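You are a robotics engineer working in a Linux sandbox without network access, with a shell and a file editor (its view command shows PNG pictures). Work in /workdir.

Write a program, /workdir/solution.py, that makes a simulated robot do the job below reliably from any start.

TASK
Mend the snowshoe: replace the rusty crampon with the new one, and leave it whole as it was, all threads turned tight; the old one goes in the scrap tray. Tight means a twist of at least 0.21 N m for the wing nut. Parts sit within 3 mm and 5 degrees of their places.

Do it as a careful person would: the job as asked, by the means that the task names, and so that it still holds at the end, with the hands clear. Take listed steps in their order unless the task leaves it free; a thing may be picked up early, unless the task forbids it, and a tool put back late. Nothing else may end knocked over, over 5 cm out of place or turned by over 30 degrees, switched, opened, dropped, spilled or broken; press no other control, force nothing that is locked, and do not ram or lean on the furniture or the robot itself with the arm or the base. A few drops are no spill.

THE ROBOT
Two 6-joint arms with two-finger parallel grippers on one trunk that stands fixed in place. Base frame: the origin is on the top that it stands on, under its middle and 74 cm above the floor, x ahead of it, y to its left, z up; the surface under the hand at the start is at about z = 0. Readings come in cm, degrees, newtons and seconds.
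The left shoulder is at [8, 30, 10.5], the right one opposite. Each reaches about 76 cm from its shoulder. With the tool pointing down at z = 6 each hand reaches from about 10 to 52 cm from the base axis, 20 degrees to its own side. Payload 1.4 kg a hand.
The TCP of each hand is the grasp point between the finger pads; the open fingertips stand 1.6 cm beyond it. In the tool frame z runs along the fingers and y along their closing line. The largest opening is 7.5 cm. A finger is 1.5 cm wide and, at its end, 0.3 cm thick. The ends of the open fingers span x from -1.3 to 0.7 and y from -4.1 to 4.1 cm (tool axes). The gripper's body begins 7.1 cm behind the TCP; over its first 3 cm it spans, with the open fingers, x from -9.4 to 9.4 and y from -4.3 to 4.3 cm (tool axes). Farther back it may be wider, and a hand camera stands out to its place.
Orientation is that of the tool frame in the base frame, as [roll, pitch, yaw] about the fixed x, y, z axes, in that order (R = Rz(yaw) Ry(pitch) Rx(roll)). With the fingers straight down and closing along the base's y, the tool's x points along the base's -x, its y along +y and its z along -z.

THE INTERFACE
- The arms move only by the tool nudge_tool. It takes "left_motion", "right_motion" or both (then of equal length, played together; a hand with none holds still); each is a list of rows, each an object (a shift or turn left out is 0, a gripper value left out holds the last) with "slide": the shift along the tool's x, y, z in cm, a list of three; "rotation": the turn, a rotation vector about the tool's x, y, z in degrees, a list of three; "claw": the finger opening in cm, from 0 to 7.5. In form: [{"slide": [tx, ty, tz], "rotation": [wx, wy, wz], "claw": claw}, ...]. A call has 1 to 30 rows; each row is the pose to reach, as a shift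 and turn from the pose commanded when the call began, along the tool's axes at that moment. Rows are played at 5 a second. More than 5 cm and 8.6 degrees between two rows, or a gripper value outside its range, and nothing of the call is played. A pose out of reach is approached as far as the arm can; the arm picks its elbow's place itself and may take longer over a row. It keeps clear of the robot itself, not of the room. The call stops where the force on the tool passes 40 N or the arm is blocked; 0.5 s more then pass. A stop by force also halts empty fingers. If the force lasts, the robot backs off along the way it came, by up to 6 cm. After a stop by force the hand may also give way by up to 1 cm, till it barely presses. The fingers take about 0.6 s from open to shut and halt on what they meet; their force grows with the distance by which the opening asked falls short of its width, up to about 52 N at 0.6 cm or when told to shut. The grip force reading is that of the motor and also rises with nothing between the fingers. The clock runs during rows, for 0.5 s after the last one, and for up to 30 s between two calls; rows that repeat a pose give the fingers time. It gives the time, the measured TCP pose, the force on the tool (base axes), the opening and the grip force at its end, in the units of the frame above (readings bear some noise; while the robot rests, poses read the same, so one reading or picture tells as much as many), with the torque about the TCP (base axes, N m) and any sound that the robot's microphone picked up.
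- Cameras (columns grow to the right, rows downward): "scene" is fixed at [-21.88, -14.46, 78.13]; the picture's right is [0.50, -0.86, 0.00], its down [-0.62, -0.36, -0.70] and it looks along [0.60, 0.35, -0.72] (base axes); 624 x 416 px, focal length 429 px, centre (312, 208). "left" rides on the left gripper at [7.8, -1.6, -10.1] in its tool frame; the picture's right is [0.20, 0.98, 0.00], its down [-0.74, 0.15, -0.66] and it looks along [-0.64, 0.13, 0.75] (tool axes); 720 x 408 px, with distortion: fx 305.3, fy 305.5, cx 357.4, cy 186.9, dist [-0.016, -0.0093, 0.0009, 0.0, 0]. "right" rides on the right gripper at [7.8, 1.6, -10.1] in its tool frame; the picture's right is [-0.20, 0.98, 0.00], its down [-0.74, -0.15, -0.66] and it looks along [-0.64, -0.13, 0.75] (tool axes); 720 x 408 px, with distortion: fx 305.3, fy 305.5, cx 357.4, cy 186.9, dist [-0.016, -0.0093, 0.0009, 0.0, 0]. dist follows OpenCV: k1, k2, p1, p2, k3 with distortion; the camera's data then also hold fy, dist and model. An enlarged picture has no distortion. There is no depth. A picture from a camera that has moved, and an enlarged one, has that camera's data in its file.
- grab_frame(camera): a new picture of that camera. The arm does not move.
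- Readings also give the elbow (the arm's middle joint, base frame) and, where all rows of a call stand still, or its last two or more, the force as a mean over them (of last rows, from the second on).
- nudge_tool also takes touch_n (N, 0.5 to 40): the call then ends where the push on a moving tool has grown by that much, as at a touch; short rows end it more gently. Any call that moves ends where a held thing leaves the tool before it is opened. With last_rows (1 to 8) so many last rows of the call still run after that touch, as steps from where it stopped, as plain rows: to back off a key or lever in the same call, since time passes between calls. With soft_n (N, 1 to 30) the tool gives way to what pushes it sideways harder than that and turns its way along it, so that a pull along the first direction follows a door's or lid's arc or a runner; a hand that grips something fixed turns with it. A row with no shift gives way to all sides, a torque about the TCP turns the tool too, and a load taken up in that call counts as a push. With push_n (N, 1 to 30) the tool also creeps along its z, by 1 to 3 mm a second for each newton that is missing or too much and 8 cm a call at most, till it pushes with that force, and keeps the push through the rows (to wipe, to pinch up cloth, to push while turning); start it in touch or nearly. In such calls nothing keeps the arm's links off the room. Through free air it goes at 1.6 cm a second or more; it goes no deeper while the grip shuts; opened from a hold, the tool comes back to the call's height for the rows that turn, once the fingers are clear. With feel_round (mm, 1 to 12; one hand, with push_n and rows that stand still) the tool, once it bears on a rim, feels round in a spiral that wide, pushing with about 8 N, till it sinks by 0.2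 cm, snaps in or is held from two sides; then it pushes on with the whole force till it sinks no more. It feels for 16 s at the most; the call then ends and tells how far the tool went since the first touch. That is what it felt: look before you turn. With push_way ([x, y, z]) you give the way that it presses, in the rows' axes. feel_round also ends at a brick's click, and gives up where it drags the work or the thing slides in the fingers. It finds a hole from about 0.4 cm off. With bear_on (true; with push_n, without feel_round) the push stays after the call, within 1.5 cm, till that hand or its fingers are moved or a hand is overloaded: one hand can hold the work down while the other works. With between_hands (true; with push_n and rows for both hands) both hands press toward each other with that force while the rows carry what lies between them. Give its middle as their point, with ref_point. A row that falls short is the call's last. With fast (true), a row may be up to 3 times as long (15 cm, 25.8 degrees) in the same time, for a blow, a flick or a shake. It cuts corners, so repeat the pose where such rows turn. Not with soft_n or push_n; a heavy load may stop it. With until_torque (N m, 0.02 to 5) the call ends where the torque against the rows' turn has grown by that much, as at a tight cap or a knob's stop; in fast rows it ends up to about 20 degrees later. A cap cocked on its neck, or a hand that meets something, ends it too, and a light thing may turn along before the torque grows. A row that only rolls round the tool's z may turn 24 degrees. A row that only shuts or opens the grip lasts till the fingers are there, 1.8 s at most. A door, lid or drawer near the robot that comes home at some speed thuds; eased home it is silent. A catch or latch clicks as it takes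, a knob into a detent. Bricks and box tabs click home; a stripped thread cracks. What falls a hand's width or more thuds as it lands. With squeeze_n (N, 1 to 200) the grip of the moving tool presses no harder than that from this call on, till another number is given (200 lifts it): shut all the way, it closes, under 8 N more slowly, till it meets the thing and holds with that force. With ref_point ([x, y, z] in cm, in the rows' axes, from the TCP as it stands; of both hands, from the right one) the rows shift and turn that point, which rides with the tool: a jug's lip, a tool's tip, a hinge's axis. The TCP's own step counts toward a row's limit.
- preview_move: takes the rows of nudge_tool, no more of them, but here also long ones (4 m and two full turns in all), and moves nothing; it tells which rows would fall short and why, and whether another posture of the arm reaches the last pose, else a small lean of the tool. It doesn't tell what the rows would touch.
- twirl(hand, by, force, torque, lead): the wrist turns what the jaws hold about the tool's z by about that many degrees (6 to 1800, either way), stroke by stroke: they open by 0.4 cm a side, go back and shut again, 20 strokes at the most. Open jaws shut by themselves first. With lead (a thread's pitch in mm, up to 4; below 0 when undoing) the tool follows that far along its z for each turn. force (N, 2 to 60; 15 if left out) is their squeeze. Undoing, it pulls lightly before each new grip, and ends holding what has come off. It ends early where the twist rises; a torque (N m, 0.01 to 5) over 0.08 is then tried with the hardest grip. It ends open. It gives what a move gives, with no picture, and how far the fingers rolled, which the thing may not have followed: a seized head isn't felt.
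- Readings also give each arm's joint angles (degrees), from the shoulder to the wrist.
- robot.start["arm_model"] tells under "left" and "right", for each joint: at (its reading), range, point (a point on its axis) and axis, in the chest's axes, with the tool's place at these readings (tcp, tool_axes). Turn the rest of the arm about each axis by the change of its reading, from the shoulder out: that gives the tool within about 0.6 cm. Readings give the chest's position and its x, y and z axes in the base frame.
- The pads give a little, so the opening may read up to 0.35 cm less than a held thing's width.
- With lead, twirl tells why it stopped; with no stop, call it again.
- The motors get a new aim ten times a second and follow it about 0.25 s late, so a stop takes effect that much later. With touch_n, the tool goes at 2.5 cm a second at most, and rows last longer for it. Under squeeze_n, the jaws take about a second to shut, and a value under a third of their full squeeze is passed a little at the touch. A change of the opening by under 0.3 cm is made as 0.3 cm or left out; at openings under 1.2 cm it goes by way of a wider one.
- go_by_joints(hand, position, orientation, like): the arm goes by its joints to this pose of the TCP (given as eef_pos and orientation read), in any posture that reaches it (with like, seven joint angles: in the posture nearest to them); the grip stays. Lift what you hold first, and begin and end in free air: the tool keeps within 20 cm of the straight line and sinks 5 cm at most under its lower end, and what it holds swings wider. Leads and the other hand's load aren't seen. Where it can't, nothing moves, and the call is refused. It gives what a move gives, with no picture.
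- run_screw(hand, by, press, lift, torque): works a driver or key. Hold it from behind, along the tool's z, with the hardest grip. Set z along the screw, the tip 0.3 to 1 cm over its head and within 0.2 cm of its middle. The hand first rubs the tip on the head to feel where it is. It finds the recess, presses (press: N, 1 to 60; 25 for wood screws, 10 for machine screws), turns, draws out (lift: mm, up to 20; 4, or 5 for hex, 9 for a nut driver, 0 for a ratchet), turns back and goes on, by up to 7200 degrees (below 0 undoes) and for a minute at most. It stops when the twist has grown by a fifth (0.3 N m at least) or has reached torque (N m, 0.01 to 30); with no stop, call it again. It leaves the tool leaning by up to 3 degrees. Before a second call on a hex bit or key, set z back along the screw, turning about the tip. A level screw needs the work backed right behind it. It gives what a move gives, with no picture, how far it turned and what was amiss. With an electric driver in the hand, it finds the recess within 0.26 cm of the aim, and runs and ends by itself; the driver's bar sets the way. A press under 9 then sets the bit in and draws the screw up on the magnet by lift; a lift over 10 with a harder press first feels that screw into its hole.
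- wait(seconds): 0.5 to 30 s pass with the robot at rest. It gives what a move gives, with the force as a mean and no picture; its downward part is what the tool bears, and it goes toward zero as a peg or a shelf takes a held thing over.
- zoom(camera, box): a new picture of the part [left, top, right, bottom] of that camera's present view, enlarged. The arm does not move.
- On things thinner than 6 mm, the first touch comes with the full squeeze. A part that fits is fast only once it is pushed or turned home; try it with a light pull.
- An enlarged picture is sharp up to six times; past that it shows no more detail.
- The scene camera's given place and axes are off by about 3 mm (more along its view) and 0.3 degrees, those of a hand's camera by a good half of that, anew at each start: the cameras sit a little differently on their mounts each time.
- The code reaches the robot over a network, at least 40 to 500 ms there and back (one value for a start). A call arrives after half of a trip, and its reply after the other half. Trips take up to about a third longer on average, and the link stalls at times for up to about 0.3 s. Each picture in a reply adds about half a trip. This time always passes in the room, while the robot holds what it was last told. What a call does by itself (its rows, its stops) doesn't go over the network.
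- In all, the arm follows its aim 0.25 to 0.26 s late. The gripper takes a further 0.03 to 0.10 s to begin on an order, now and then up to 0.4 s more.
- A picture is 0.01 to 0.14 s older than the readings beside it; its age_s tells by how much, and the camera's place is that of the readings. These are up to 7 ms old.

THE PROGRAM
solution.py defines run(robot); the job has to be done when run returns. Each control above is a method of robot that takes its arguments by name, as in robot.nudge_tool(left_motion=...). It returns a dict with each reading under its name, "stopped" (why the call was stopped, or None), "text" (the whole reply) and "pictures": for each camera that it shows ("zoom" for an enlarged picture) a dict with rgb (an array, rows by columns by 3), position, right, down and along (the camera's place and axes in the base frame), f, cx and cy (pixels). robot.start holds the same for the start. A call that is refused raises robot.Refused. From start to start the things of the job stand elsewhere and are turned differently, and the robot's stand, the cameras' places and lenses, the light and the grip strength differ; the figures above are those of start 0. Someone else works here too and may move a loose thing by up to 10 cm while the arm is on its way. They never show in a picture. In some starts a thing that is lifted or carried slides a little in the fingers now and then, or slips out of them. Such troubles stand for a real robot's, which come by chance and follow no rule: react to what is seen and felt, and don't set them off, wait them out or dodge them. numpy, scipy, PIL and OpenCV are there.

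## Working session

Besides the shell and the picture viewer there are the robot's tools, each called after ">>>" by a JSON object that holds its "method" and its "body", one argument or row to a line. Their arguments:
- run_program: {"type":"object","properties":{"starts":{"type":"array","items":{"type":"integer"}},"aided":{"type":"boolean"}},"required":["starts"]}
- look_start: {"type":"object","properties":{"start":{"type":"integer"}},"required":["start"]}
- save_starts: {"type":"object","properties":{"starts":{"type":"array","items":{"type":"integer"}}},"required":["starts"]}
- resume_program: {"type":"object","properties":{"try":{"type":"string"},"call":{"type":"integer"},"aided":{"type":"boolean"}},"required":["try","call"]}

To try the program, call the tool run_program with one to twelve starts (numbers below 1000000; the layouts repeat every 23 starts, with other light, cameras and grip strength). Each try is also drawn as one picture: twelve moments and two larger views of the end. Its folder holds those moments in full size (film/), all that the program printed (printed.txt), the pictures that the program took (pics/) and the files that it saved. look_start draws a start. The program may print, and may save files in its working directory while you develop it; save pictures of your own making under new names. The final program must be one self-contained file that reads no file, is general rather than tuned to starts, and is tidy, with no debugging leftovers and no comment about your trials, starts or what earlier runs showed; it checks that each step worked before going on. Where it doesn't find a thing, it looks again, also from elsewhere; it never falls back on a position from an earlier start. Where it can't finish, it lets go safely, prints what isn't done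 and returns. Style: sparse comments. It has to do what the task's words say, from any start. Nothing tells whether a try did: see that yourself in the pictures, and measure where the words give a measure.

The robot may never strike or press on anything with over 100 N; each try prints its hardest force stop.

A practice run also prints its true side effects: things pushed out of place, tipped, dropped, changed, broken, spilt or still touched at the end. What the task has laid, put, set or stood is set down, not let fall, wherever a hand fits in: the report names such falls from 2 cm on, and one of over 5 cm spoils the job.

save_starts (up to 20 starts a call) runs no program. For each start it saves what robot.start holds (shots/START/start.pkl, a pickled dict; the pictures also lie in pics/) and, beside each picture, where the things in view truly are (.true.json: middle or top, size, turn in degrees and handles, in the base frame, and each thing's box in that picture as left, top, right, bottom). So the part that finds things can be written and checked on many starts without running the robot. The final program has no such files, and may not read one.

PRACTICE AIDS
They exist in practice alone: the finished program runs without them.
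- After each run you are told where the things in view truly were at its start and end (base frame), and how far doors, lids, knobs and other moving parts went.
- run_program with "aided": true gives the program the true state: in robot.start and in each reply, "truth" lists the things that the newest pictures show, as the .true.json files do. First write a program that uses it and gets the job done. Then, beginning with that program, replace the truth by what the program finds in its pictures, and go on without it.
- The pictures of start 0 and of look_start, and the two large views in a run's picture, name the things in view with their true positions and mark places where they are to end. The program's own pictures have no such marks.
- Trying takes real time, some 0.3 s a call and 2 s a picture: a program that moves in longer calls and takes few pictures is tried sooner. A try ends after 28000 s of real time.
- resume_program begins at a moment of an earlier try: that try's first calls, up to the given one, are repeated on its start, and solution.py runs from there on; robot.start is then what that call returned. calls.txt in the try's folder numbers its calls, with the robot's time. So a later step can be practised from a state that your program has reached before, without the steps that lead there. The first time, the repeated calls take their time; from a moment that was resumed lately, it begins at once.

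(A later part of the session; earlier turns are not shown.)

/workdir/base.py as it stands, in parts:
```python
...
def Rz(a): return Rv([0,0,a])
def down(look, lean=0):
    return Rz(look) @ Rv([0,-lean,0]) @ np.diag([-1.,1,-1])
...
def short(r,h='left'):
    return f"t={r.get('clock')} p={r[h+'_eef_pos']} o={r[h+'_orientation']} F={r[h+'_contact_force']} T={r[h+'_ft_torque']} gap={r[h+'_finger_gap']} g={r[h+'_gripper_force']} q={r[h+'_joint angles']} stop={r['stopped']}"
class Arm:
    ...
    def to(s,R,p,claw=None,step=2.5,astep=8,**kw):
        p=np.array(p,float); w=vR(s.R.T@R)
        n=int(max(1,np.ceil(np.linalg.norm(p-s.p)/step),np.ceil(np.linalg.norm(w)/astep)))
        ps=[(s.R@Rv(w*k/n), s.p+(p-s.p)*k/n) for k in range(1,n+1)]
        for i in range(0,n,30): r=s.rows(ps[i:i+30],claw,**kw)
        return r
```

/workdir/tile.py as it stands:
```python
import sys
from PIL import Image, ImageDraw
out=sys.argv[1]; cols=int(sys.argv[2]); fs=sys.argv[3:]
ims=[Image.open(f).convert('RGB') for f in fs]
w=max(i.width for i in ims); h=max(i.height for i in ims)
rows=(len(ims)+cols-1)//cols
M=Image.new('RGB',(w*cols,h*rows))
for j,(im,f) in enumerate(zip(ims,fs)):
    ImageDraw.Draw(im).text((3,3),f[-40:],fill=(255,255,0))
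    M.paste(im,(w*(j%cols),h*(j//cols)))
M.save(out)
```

```bash
cd /workdir; d=$(ls -dt runs/*|head -1); cat $d/printed.txt; ls $d $d/pics | head -40
```

```text
/workdir/runs/004_start4 True
clock: 1.3
left_eef_pos: [36.15, 28.14, 15.59]
left_orientation: [-179.8, -0.8, 179.8]
left_contact_force: [5.0, 0.8, 0.6]
left_ft_torque: [-0.04, 0.04, -0.04]
left_finger_gap: 7.51
left_gripper_force: 0.0
left_joint angles: [2.9, 17.7, 0.0, 77.2, 85.9, 89.7, 2.8]
left_elbow: [16.0, 29.51, 35.7]
right_eef_pos: [39.81, -29.59, 12.43]
right_orientation: [179.7, -0.6, 179.9]
right_contact_force: [-0.9, 0.1, 0.9]
right_ft_torque: [0.03, -0.03, 0.01]
right_finger_gap: 7.51
right_gripper_force: 0.1
right_joint angles: [0.5, 25.4, 0.0, 73.6, 81.5, 89.7, 0.6]
right_elbow: [19.3, -29.89, 34.32]
left joints allow a turn about the tool's z of: [120.0, -120.0]
chest position: [-0.01, 0.02, 10.51]
chest axes: [[1.0, 0.0, 0.0], [0.0, 1.0, 0.0], [0.0, 0.0, 1.0]]
dict_keys(['stopped', 'text', 'clock', 'left_eef_pos', 'left_orientation', 'left_contact_force', 'left_ft_torque', 'left_finger_gap', 'left_gripper_force', 'left_joint angles', 'left_elbow', 'right_eef_pos', 'right_orientation', 'right_contact_force', 'right_ft_torque', 'right_finger_gap', 'right_gripper_force', 'right_joint angles', 'right_elbow', "left joints allow a turn about the tool's z of", 'chest position', 'chest axes', 'pictures']) dict_keys([])
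t=4.3 p=[33.3, 12.16, 16.03] o=[179.8, 0.3, 90.5] F=[-1.1, 0.8, -1.4] T=[0.04, 0.0, 0.05] gap=7.51 g=0.0 q=[39.1, 18.4, 0.0, 75.1, 86.2, 89.9, -50.4] stop=None
taken
[33.7 12.  16. ] t=5.5 p=[33.57, 12.1, 16.11] o=[179.7, 0.3, 90.3] F=[-2.4, 1.5, -2.5] T=[-0.01, -0.02, 0.04] gap=7.51 g=0.1 q=[38.9, 18.8, 0.0, 74.3, 86.5, 89.9, -50.7] stop=None
[33.9 12.  16. ] t=6.3 p=[33.74, 12.09, 16.05] o=[179.7, 0.3, 90.2] F=[-3.6, 2.0, -2.0] T=[-0.01, 0.01, 0.06] gap=7.51 g=0.0 q=[38.8, 19.1, 0.0, 74.0, 86.5, 89.9, -51.1] stop=None
[34.1 12.  16. ] t=7.2 p=[34.04, 11.92, 16.13] o=[179.6, 0.4, 90.1] F=[-0.4, 0.6, -2.2] T=[0.0, -0.03, 0.04] gap=7.51 g=0.0 q=[38.7, 19.8, 0.0, 72.9, 86.7, 89.9, -51.2] stop=None
[34.3 12.  16. ] t=8.0 p=[34.21, 11.93, 16.08] o=[179.6, 0.4, 90.2] F=[-3.7, 2.1, -2.9] T=[-0.01, 0.03, 0.02] gap=7.51 g=0.1 q=[38.5, 20.2, 0.0, 72.4, 86.9, 89.9, -51.3] stop=None
[34.5 12.  16. ] t=8.8 p=[34.43, 11.97, 16.09] o=[179.7, 0.4, 90.2] F=[-3.4, 1.7, -2.5] T=[-0.03, 0.03, 0.01] gap=7.51 g=0.0 q=[38.3, 20.6, 0.0, 72.0, 87.0, 89.9, -51.6] stop=None
[34.3 12.  16. ] t=9.6 p=[34.38, 11.86, 16.07] o=[179.6, 0.4, 90.1] F=[2.8, -3.2, 1.9] T=[0.04, 0.03, 0.0] gap=7.51 g=0.0 q=[38.4, 20.5, 0.0, 72.0, 86.9, 89.9, -51.5] stop=None
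[34.1 12.  16. ] t=10.6 p=[34.11, 11.98, 15.82] o=[-179.7, -0.1, 90.0] F=[-4.2, 3.3, -2.2] T=[-0.06, -0.07, 0.02] gap=7.51 g=0.1 q=[38.5, 20.6, 0.0, 72.7, 87.1, 89.9, -51.5] stop=None
[33.9 12.  16. ] t=11.4 p=[34.06, 11.98, 15.77] o=[-179.7, -0.2, 89.9] F=[3.2, -2.4, 1.7] T=[0.01, 0.03, -0.02] gap=7.51 g=0.1 q=[38.6, 20.5, 0.0, 72.9, 87.0, 89.9, -51.5] stop=None
[33.7 12.  16. ] t=12.2 p=[33.94, 11.99, 15.72] o=[-179.6, -0.2, 89.9] F=[2.8, -1.8, 0.3] T=[0.04, -0.01, -0.02] gap=7.51 g=0.0 q=[38.7, 20.4, 0.0, 73.1, 87.0, 89.9, -51.3] stop=None
[33.5 12.  16. ] t=13.0 p=[33.63, 12.01, 15.71] o=[-179.4, -0.4, 89.9] F=[3.7, -2.5, 2.6] T=[0.08, 0.02, -0.02] gap=7.51 g=0.0 q=[39.0, 19.9, 0.0, 73.8, 86.9, 89.9, -51.1] stop=None
[33.5 12.2 16. ] t=13.8 p=[33.52, 12.23, 15.74] o=[-179.5, -0.3, 90.0] F=[3.8, -3.0, 2.3] T=[0.03, -0.02, 0.02] gap=7.51 g=0.0 q=[38.8, 19.4, 0.0, 74.5, 86.8, 89.9, -51.1] stop=None
[33.5 12.4 16. ] t=14.7 p=[33.53, 12.3, 15.68] o=[-179.4, -0.4, 90.1] F=[3.5, -3.6, 1.9] T=[0.02, 0.04, -0.01] gap=7.51 g=0.0 q=[38.7, 19.3, 0.0, 74.7, 86.7, 89.9, -51.2] stop=None
[33.5 12.6 16. ] t=15.5 p=[33.48, 12.52, 15.76] o=[-179.5, -0.3, 90.1] F=[2.9, -2.5, 2.1] T=[0.02, 0.02, 0.0] gap=7.51 g=0.1 q=[38.5, 18.9, 0.0, 75.0, 86.7, 89.9, -51.4] stop=None
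[33.5 12.8 16. ] t=16.3 p=[33.56, 12.65, 15.74] o=[-179.4, -0.4, 90.2] F=[3.3, -2.4, 0.9] T=[0.02, 0.03, 0.05] gap=7.51 g=0.1 q=[38.2, 18.9, 0.0, 75.1, 86.7, 89.9, -51.6] stop=None
[33.5 13.  16. ] t=17.1 p=[33.48, 12.83, 15.73] o=[-179.4, -0.4, 90.1] F=[3.3, -2.1, 1.8] T=[0.02, 0.04, 0.04] gap=7.51 g=0.1 q=[38.1, 18.4, 0.0, 75.8, 86.5, 89.9, -51.8] stop=None
[33.5 12.8 16. ] t=18.0 p=[33.47, 12.81, 15.73] o=[-179.4, -0.4, 90.1] F=[2.0, -1.8, 0.5] T=[0.03, 0.01, 0.07] gap=7.51 g=0.0 q=[38.1, 18.4, 0.0, 75.8, 86.5, 89.9, -51.8] stop=None
[33.5 12.6 16. ] t=18.8 p=[33.41, 12.76, 15.76] o=[-179.4, -0.4, 90.0] F=[-0.9, 1.3, -0.9] T=[0.0, -0.03, -0.03] gap=7.51 g=0.1 q=[38.3, 18.5, 0.0, 75.7, 86.6, 89.9, -51.7] stop=None
[33.5 12.4 16. ] t=19.6 p=[33.51, 12.62, 15.88] o=[-179.7, -0.1, 90.0] F=[-3.4, 3.8, -3.0] T=[0.02, 0.03, 0.0] gap=7.51 g=0.1 q=[38.3, 18.5, 0.0, 75.3, 86.5, 89.9, -51.7] stop=None
[33.5 12.2 16. ] t=20.5 p=[33.52, 12.41, 16.02] o=[180.0, 0.1, 89.9] F=[-2.5, 1.7, -1.5] T=[0.0, 0.01, -0.02] gap=7.51 g=0.1 q=[38.6, 18.5, 0.0, 74.9, 86.5, 89.9, -51.5] stop=None
[33.5 12.  16. ] t=21.3 p=[33.54, 12.19, 16.0] o=[180.0, 0.1, 89.9] F=[-3.4, 3.3, -2.2] T=[-0.01, -0.02, -0.02] gap=7.51 g=0.0 q=[38.8, 18.8, 0.0, 74.5, 86.6, 89.9, -51.2] stop=None
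[33.5 12.  15.8] t=22.1 p=[33.62, 12.16, 16.02] o=[179.8, 0.3, 90.0] F=[0.9, -0.3, 2.0] T=[0.03, 0.07, 0.0] gap=7.51 g=0.1 q=[38.8, 18.8, 0.0, 74.5, 86.3, 89.9, -51.2] stop=None
[33.5 12.  15.6] t=22.9 p=[33.61, 12.1, 15.93] o=[179.8, 0.3, 89.9] F=[0.5, -0.6, 1.5] T=[0.01, 0.05, -0.03] gap=7.51 g=0.0 q=[38.9, 18.8, 0.0, 74.7, 86.1, 89.9, -51.2] stop=None
[33.5 12.  15.4] t=23.8 p=[33.61, 12.06, 15.77] o=[179.8, 0.3, 89.9] F=[1.7, -0.2, 0.7] T=[0.01, 0.06, -0.03] gap=7.51 g=0.1 q=[38.9, 18.8, 0.0, 75.0, 85.8, 89.9, -51.2] stop=None
[33.5 12.  15.2] t=24.6 p=[33.58, 12.09, 15.4] o=[180.0, 0.1, 89.9] F=[-0.1, -0.2, 2.4] T=[0.01, 0.04, -0.01] gap=7.51 g=0.1 q=[38.9, 18.8, 0.0, 75.9, 85.1, 89.9, -51.2] stop=None
[33.5 12.  15. ] t=25.4 p=[33.61, 12.05, 15.23] o=[179.9, 0.2, 89.9] F=[1.7, -0.7, 1.5] T=[0.04, 0.02, -0.05] gap=7.51 g=0.1 q=[38.9, 18.8, 0.0, 76.3, 84.7, 89.9, -51.1] stop=None
[33.5 12.  15.2] t=26.4 p=[33.6, 12.08, 15.24] o=[180.0, 0.1, 89.9] F=[0.7, 1.4, -1.9] T=[0.0, -0.02, 0.01] gap=7.51 g=0.1 q=[38.9, 18.8, 0.0, 76.3, 84.8, 89.9, -51.1] stop=None
[33.5 12.  15.4] t=27.2 p=[33.57, 12.08, 15.31] o=[180.0, 0.1, 89.9] F=[0.7, 0.6, -1.5] T=[0.0, -0.05, -0.05] gap=7.51 g=0.0 q=[39.0, 18.8, 0.0, 76.2, 85.0, 89.9, -51.1] stop=None
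[33.5 12.  15.6] t=28.0 p=[33.52, 12.14, 15.43] o=[-179.9, 0.0, 89.9] F=[-2.1, 2.0, -2.7] T=[-0.04, 0.01, -0.04] gap=7.51 g=0.1 q=[38.9, 18.8, 0.0, 75.9, 85.4, 89.9, -51.1] stop=None
[33.5 12.  15.8] t=28.8 p=[33.53, 12.19, 15.73] o=[-179.9, 0.0, 90.0] F=[-3.7, 3.1, -3.4] T=[-0.02, -0.04, 0.01] gap=7.51 g=0.2 q=[38.9, 18.8, 0.0, 75.2, 86.0, 89.9, -51.2] stop=None
[33.5 12.  16. ] t=29.6 p=[33.63, 12.09, 16.0] o=[179.8, 0.3, 89.9] F=[-2.4, 2.7, -2.3] T=[-0.03, -0.04, -0.01] gap=7.51 g=0.1 q=[38.9, 18.9, 0.0, 74.4, 86.4, 89.9, -51.2] stop=None
runs/004_start4:
calls.txt
film
film.png
pics
printed.txt
solution.py

runs/004_start4/pics:
000_left.json
000_left.png
000_right.json
000_right.png
000_scene.json
000_scene.png
003_left.json
003_left.png
004_scene.json
004_scene.png
```

View /workdir/runs/004_start4/pics/003_left.png

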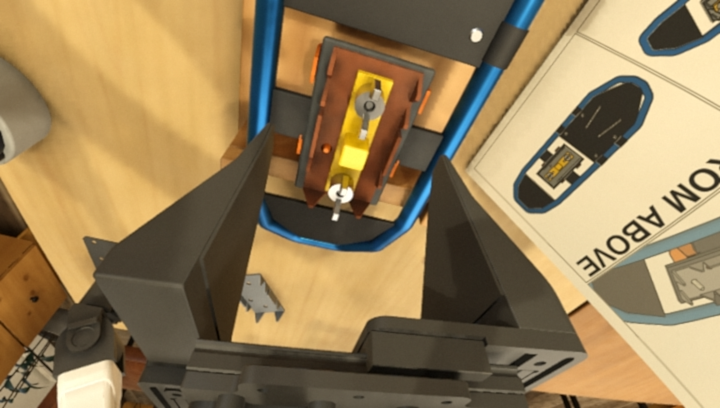

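```bash
cd /workdir; cat >> base.py <<'E'
def proj(p, X):
    d=np.array(X,float)-p['position']
    z=d@p['along']
    return p['cx']+p['f']*(d@p['right'])/z, p['cy']+p['f']*(d@p['down'])/z, z
def zoom_at(robot,cam,p,X,half):
    u,v,z=proj(p,X); H,W=p['rgb'].shape[:2]
    h=half*p['f']/z; k=h*H/W
    u=np.clip(u,h,W-h); v=np.clip(v,k,H-k)
    return robot.zoom(camera=cam,box=[int(u-h),int(v-k),int(u+h),int(v+k)])['pictures']['zoom']
E
cat > e2.py <<'E'
def run(robot):
    L=Arm(robot,'left')
    C=np.array([33.5,10,8.5])
    for look,lean,p in [(-90,0,[33.5,11,14]),(-135,0,[34,11,14]),(0,0,[32.5,10,14]),(45,0,[32.5,9,14]),(0,30,[33,10,13.5]),(-90,30,[33.5,10,14])]:
        r=L.to(down(look,lean),p); print(short(r))
        pic=robot.grab_frame(camera='left')['pictures']['left']
        z=zoom_at(robot,'left',pic,C,8)
        z=zoom_at(robot,'left',pic,C+[0,3.4,1],3.5)
E
cat base.py e2.py > solution.py
```

```text
(no output)
```

>>> {"method": "run_program", "body": {
  "starts": [22]
}}

```text
start 22: the program ran to its end; ended at 23 s after 24 calls; force stops 0; side effects: none; picture: runs/005_start22/film.png
truly, at the start (base frame, cm): crampon middle [31.2, -13.9, 1.1], turned -19.0 degrees; clamp bar middle [33.5, 10.0, 9.3], turned -90.0 degrees; wing nut middle [33.5, 13.4, 9.9], turned -90.0 degrees; wing nut middle [33.5, 6.6, 9.9], turned -90.0 degrees; rusty crampon middle [33.5, 10.0, 8.9], turned -90.0 degrees; scrap top [30.2, 51.9, 0.4], turned -108.0 degrees; snowshoe middle [33.5, 15.4, 6.0], turned -90.0 degrees; leaflet middle [59.1, 27.2, 13.3], turned -88.0 degrees; scrap tray middle [30.2, 51.9, 1.6], turned -108.0 degrees
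truly, at the end (base frame, cm): crampon middle [31.2, -13.9, 1.1], turned -19.0 degrees; clamp bar middle [33.5, 10.0, 9.3], turned -90.0 degrees; wing nut middle [33.5, 13.4, 9.9], turned -90.0 degrees; wing nut middle [33.5, 6.6, 9.9], turned -90.0 degrees; rusty crampon middle [33.5, 10.0, 8.9], turned -90.0 degrees; scrap top [30.2, 51.9, 0.4], turned -108.0 degrees; snowshoe middle [33.5, 15.4, 6.0], turned -90.0 degrees; leaflet middle [59.1, 27.2, 13.3], turned -88.0 degrees; scrap tray middle [30.2, 51.9, 1.6], turned -108.0 degrees
t=3.0 p=[33.18, 11.04, 13.5] o=[-179.6, -0.1, 90.4] F=[-3.8, 4.6, -3.0] T=[-0.06, 0.03, 0.09] gap=7.49 g=0.1 q=[40.6, 19.7, 0.0, 79.2, 81.5, 89.8, -49.0] stop=None
t=6.0 p=[34.06, 10.92, 13.78] o=[-179.7, 0.2, 45.6] F=[3.7, -1.8, 2.1] T=[-0.01, 0.01, 0.05] gap=7.49 g=0.0 q=[41.6, 14.1, 0.0, 85.9, 80.4, 89.8, -92.8] stop=None
t=11.2 p=[32.53, 9.85, 13.75] o=[179.6, -0.5, 179.7] F=[1.3, -1.3, 0.4] T=[-0.04, 0.03, -0.03] gap=7.49 g=0.1 q=[33.1, 22.6, 0.0, 74.7, 83.3, 90.0, 32.8] stop=None
t=14.2 p=[32.57, 8.93, 13.76] o=[179.5, -0.1, -135.5] F=[3.5, -2.8, 2.2] T=[0.0, 0.03, -0.05] gap=7.49 g=0.0 q=[31.2, 17.1, 0.0, 82.0, 81.4, 90.0, 75.7] stop=None
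t=17.3 p=[32.97, 9.92, 13.33] o=[179.9, 29.4, -179.8] F=[0.6, -0.2, 1.4] T=[-0.03, 0.1, -0.01] gap=7.49 g=0.1 q=[41.6, 0.5, 0.0, 103.5, 53.3, 109.2, 38.0] stop=None
t=21.5 p=[33.28, 10.15, 13.96] o=[179.5, 29.9, 90.0] F=[-3.0, -0.2, -1.4] T=[0.06, -0.02, 0.11] gap=7.49 g=0.2 q=[29.6, 4.1, 0.0, 97.7, 61.9, 64.6, -56.6] stop=None
```

```bash
cd /workdir; d=$(ls -dt runs/*|head -1); ls $d/pics/*.png | tr '\n' ' '; python3 tile.py v/a.png 3 $d/pics/*zoom*.png
```

```text
runs/005_start22/pics/000_left.png runs/005_start22/pics/000_right.png runs/005_start22/pics/000_scene.png runs/005_start22/pics/002_left.png runs/005_start22/pics/003_zoom.png runs/005_start22/pics/004_zoom.png runs/005_start22/pics/007_left.png runs/005_start22/pics/008_zoom.png runs/005_start22/pics/009_zoom.png runs/005_start22/pics/012_left.png runs/005_start22/pics/013_zoom.png runs/005_start22/pics/014_zoom.png runs/005_start22/pics/016_left.png runs/005_start22/pics/017_zoom.png runs/005_start22/pics/018_zoom.png runs/005_start22/pics/021_left.png runs/005_start22/pics/022_zoom.png runs/005_start22/pics/023_zoom.png runs/005_start22/pics/025_left.png runs/005_start22/pics/026_zoom.png runs/005_start22/pics/027_zoom.png 
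```

View /workdir/v/a.png

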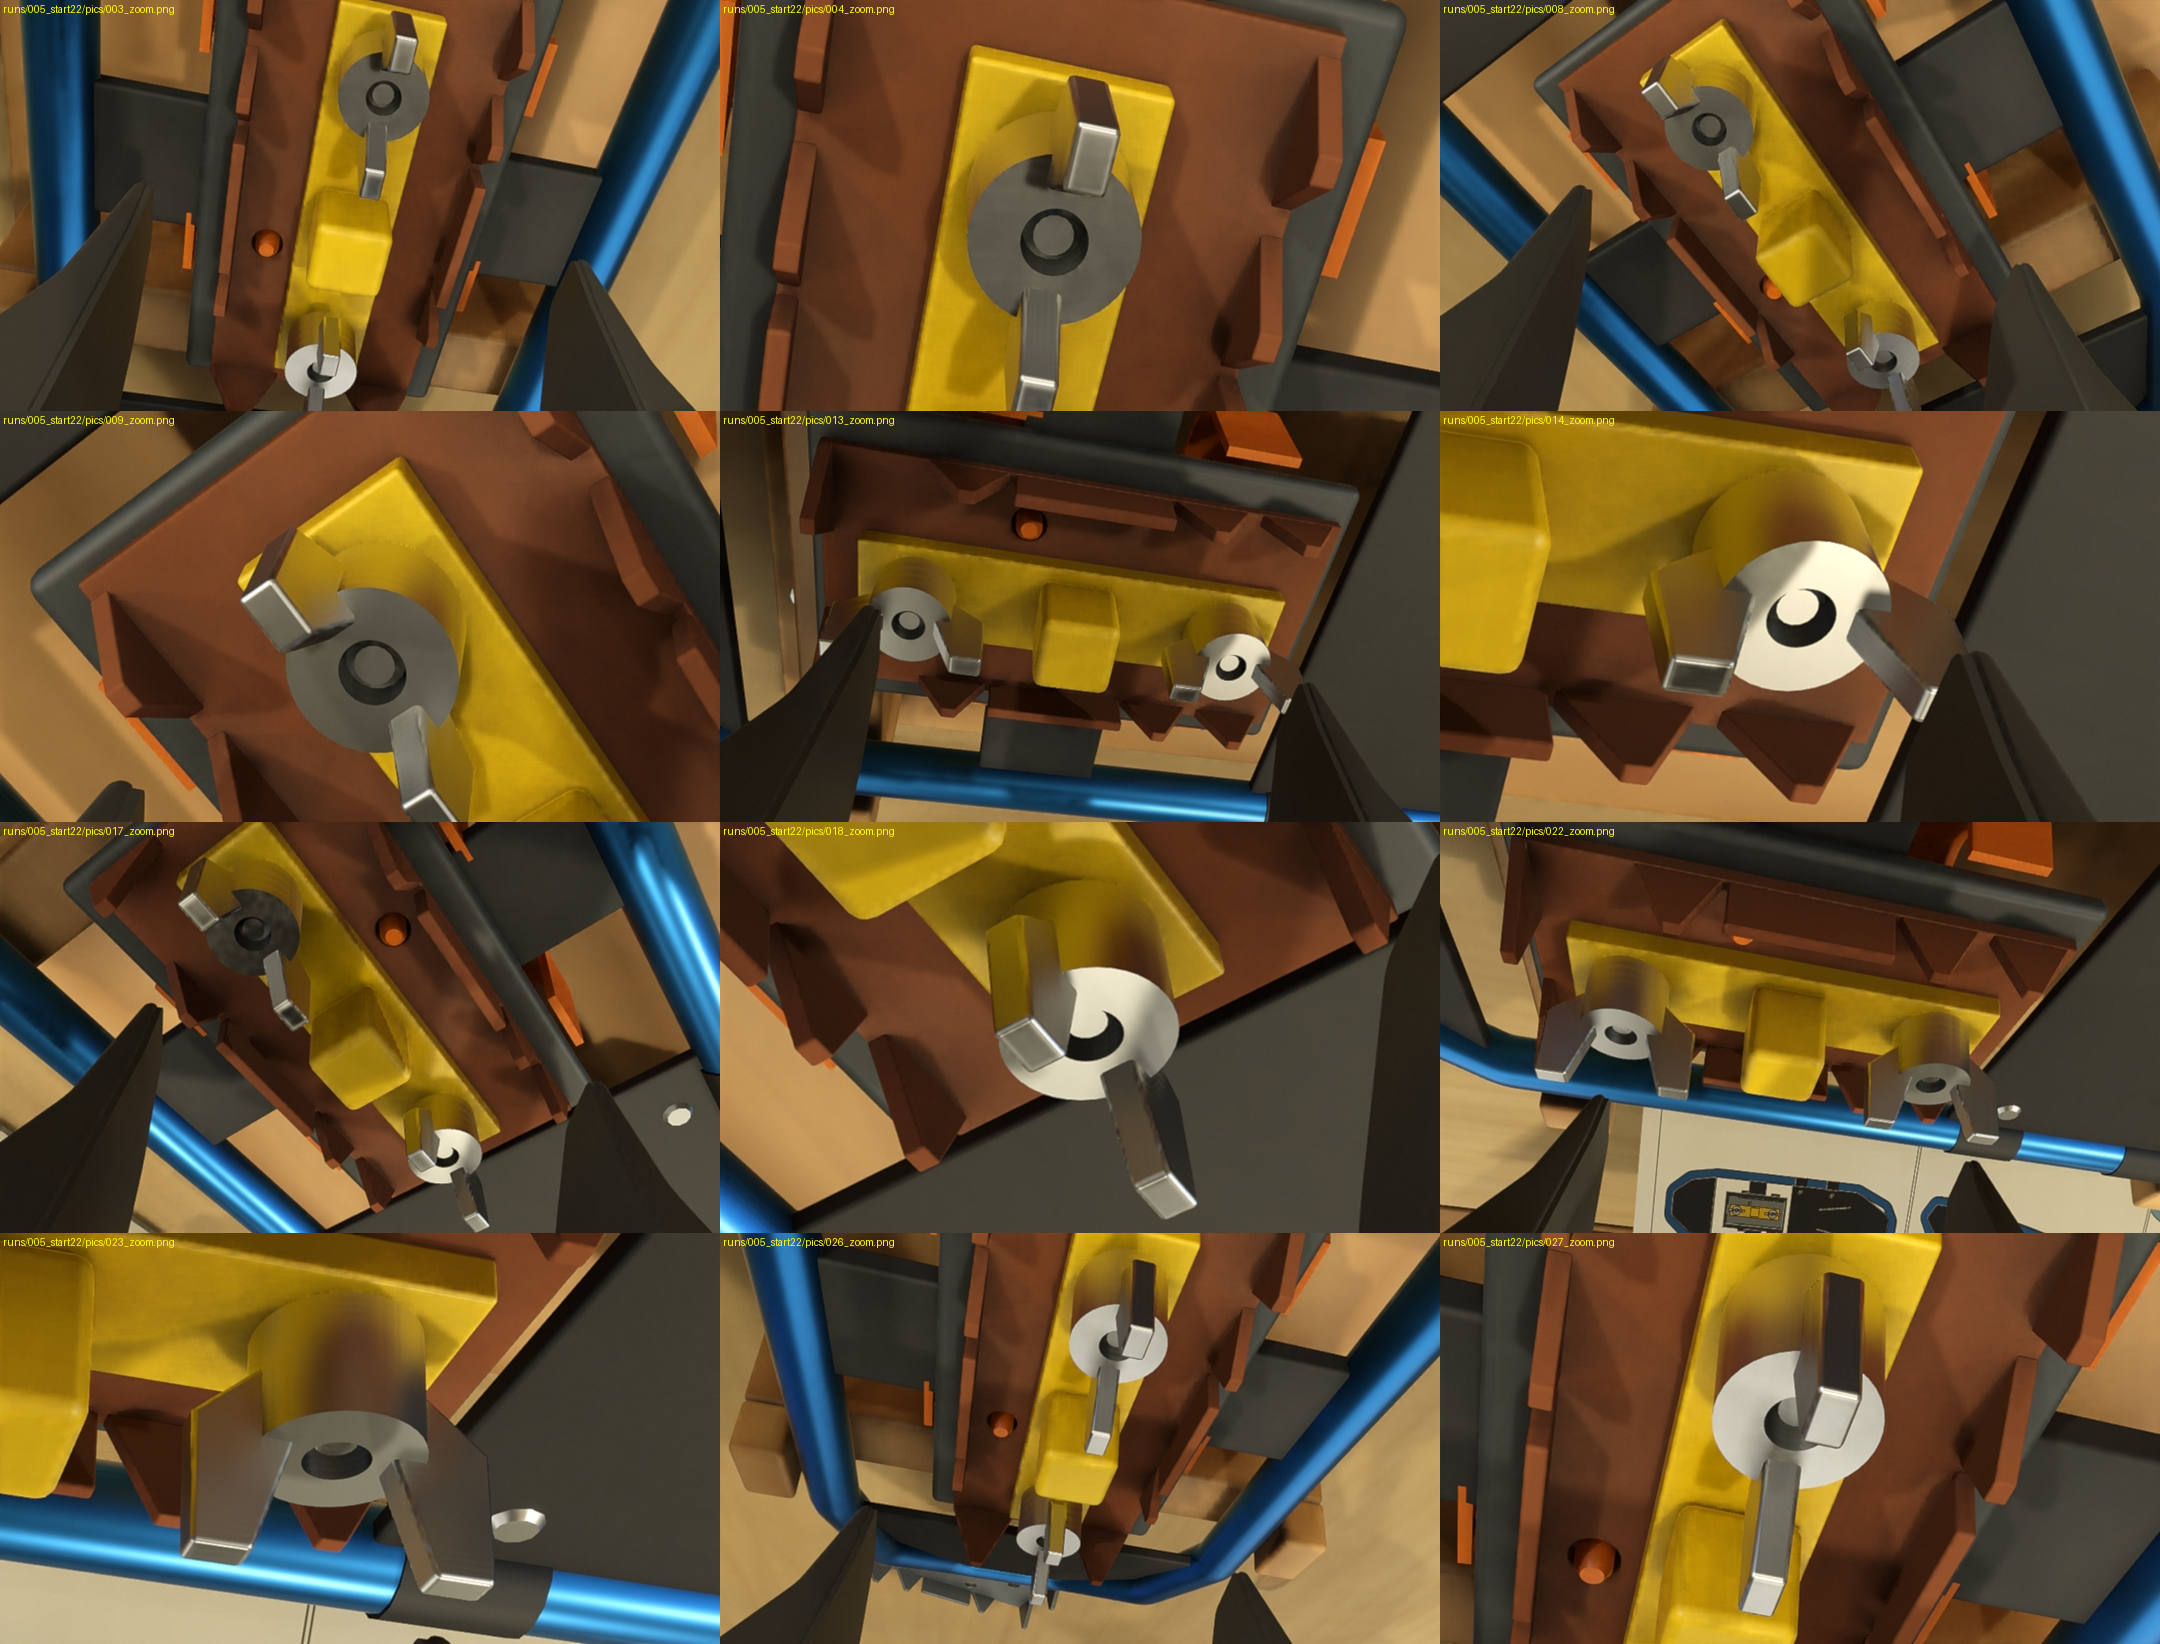

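```bash
cd /workdir; cat > dev.py <<'E'
import numpy as np, json, cv2, pickle, glob
from PIL import Image
from base import Rz,Rv,vR
def load(path):
    p=json.load(open(path.replace('.png','.json')))
    for k in ('position','right','down','along'): p[k]=np.array(p[k])
    p['rgb']=np.array(Image.open(path).convert('RGB'))
    return p
def rectify(p,org,ex,ey,xr,yr,s=60,grid=1):
    xs=np.arange(xr[0],xr[1],1/s); ys=np.arange(yr[1],yr[0],-1/s)
    X,Y=np.meshgrid(xs,ys)
    P=np.array(org)+X[...,None]*ex+Y[...,None]*ey-p['position']
    z=P@p['along']
    u=p['cx']+p['f']*(P@p['right'])/z; v=p['cy']+p['f']*(P@p['down'])/z
    im=cv2.remap(p['rgb'],u.astype('f4'),v.astype('f4'),cv2.INTER_CUBIC)
    ov=im.copy()
    for x in np.arange(np.ceil(xr[0]/grid)*grid,xr[1],grid):
        c=int(round((x-xr[0])*s)); cv2.line(ov,(c,0),(c,im.shape[0]),(0,255,255),1); cv2.putText(im,f'{x:g}',(c+2,12),0,0.4,(255,255,255)); cv2.putText(ov,f'{x:g}',(c+2,12),0,0.4,(255,255,255))
    for y in np.arange(np.ceil(yr[0]/grid)*grid,yr[1],grid):
        c=int(round((yr[1]-y)*s)); cv2.line(ov,(0,c),(im.shape[1],c),(0,255,255),1); cv2.putText(im,f'{y:g}',(2,c-2),0,0.4,(255,255,255)); cv2.putText(ov,f'{y:g}',(2,c-2),0,0.4,(255,255,255))
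    return cv2.addWeighted(im,.7,ov,.3,0)
def save(name,*ims,cols=1):
    h=max(i.shape[0] for i in ims); w=max(i.shape[1] for i in ims)
    rows=(len(ims)+cols-1)//cols
    M=np.zeros((h*rows,w*cols,3),np.uint8)
    for j,i in enumerate(ims): M[h*(j//cols):h*(j//cols)+i.shape[0],w*(j%cols):w*(j%cols)+i.shape[1]]=i
    Image.fromarray(M).save(name)
E
python3 - <<'E'
from dev import *
a=load('runs/003_start22/pics/001_zoom.png'); R=Rz(-19)
i1=rectify(a,[31.2,-13.9,0.3],R[:,0],R[:,1],(-6.5,6.5),(-3.7,3.7))
a=load('runs/003_start22/pics/002_zoom.png'); R=Rz(-90)
i2=rectify(a,[33.5,10,8.1],R[:,0],R[:,1],(-6.5,6.5),(-3.7,3.7))
a=load('runs/003_start6/pics/001_zoom.png'); R=Rz(55)
i3=rectify(a,[15.8,-16.1,0.3],R[:,0],R[:,1],(-6.5,6.5),(-3.7,3.7))
save('v/a.png',i1,i2,i3,cols=2)
a=load('runs/003_start22/pics/003_zoom.png'); R=Rz(-90)
i1=rectify(a,[33.5,10,7.2],R[:,0],R[:,1],(-30,19),(-10,10),s=28,grid=2)
a=load('runs/003_start4/pics/003_zoom.png'); R=Rz(-90)
i2=rectify(a,[33.5,10,7.2],R[:,0],R[:,1],(-30,19),(-10,10),s=28,grid=2)
save('v/b.png',i1,i2)
E
```

```text
(no output)
```

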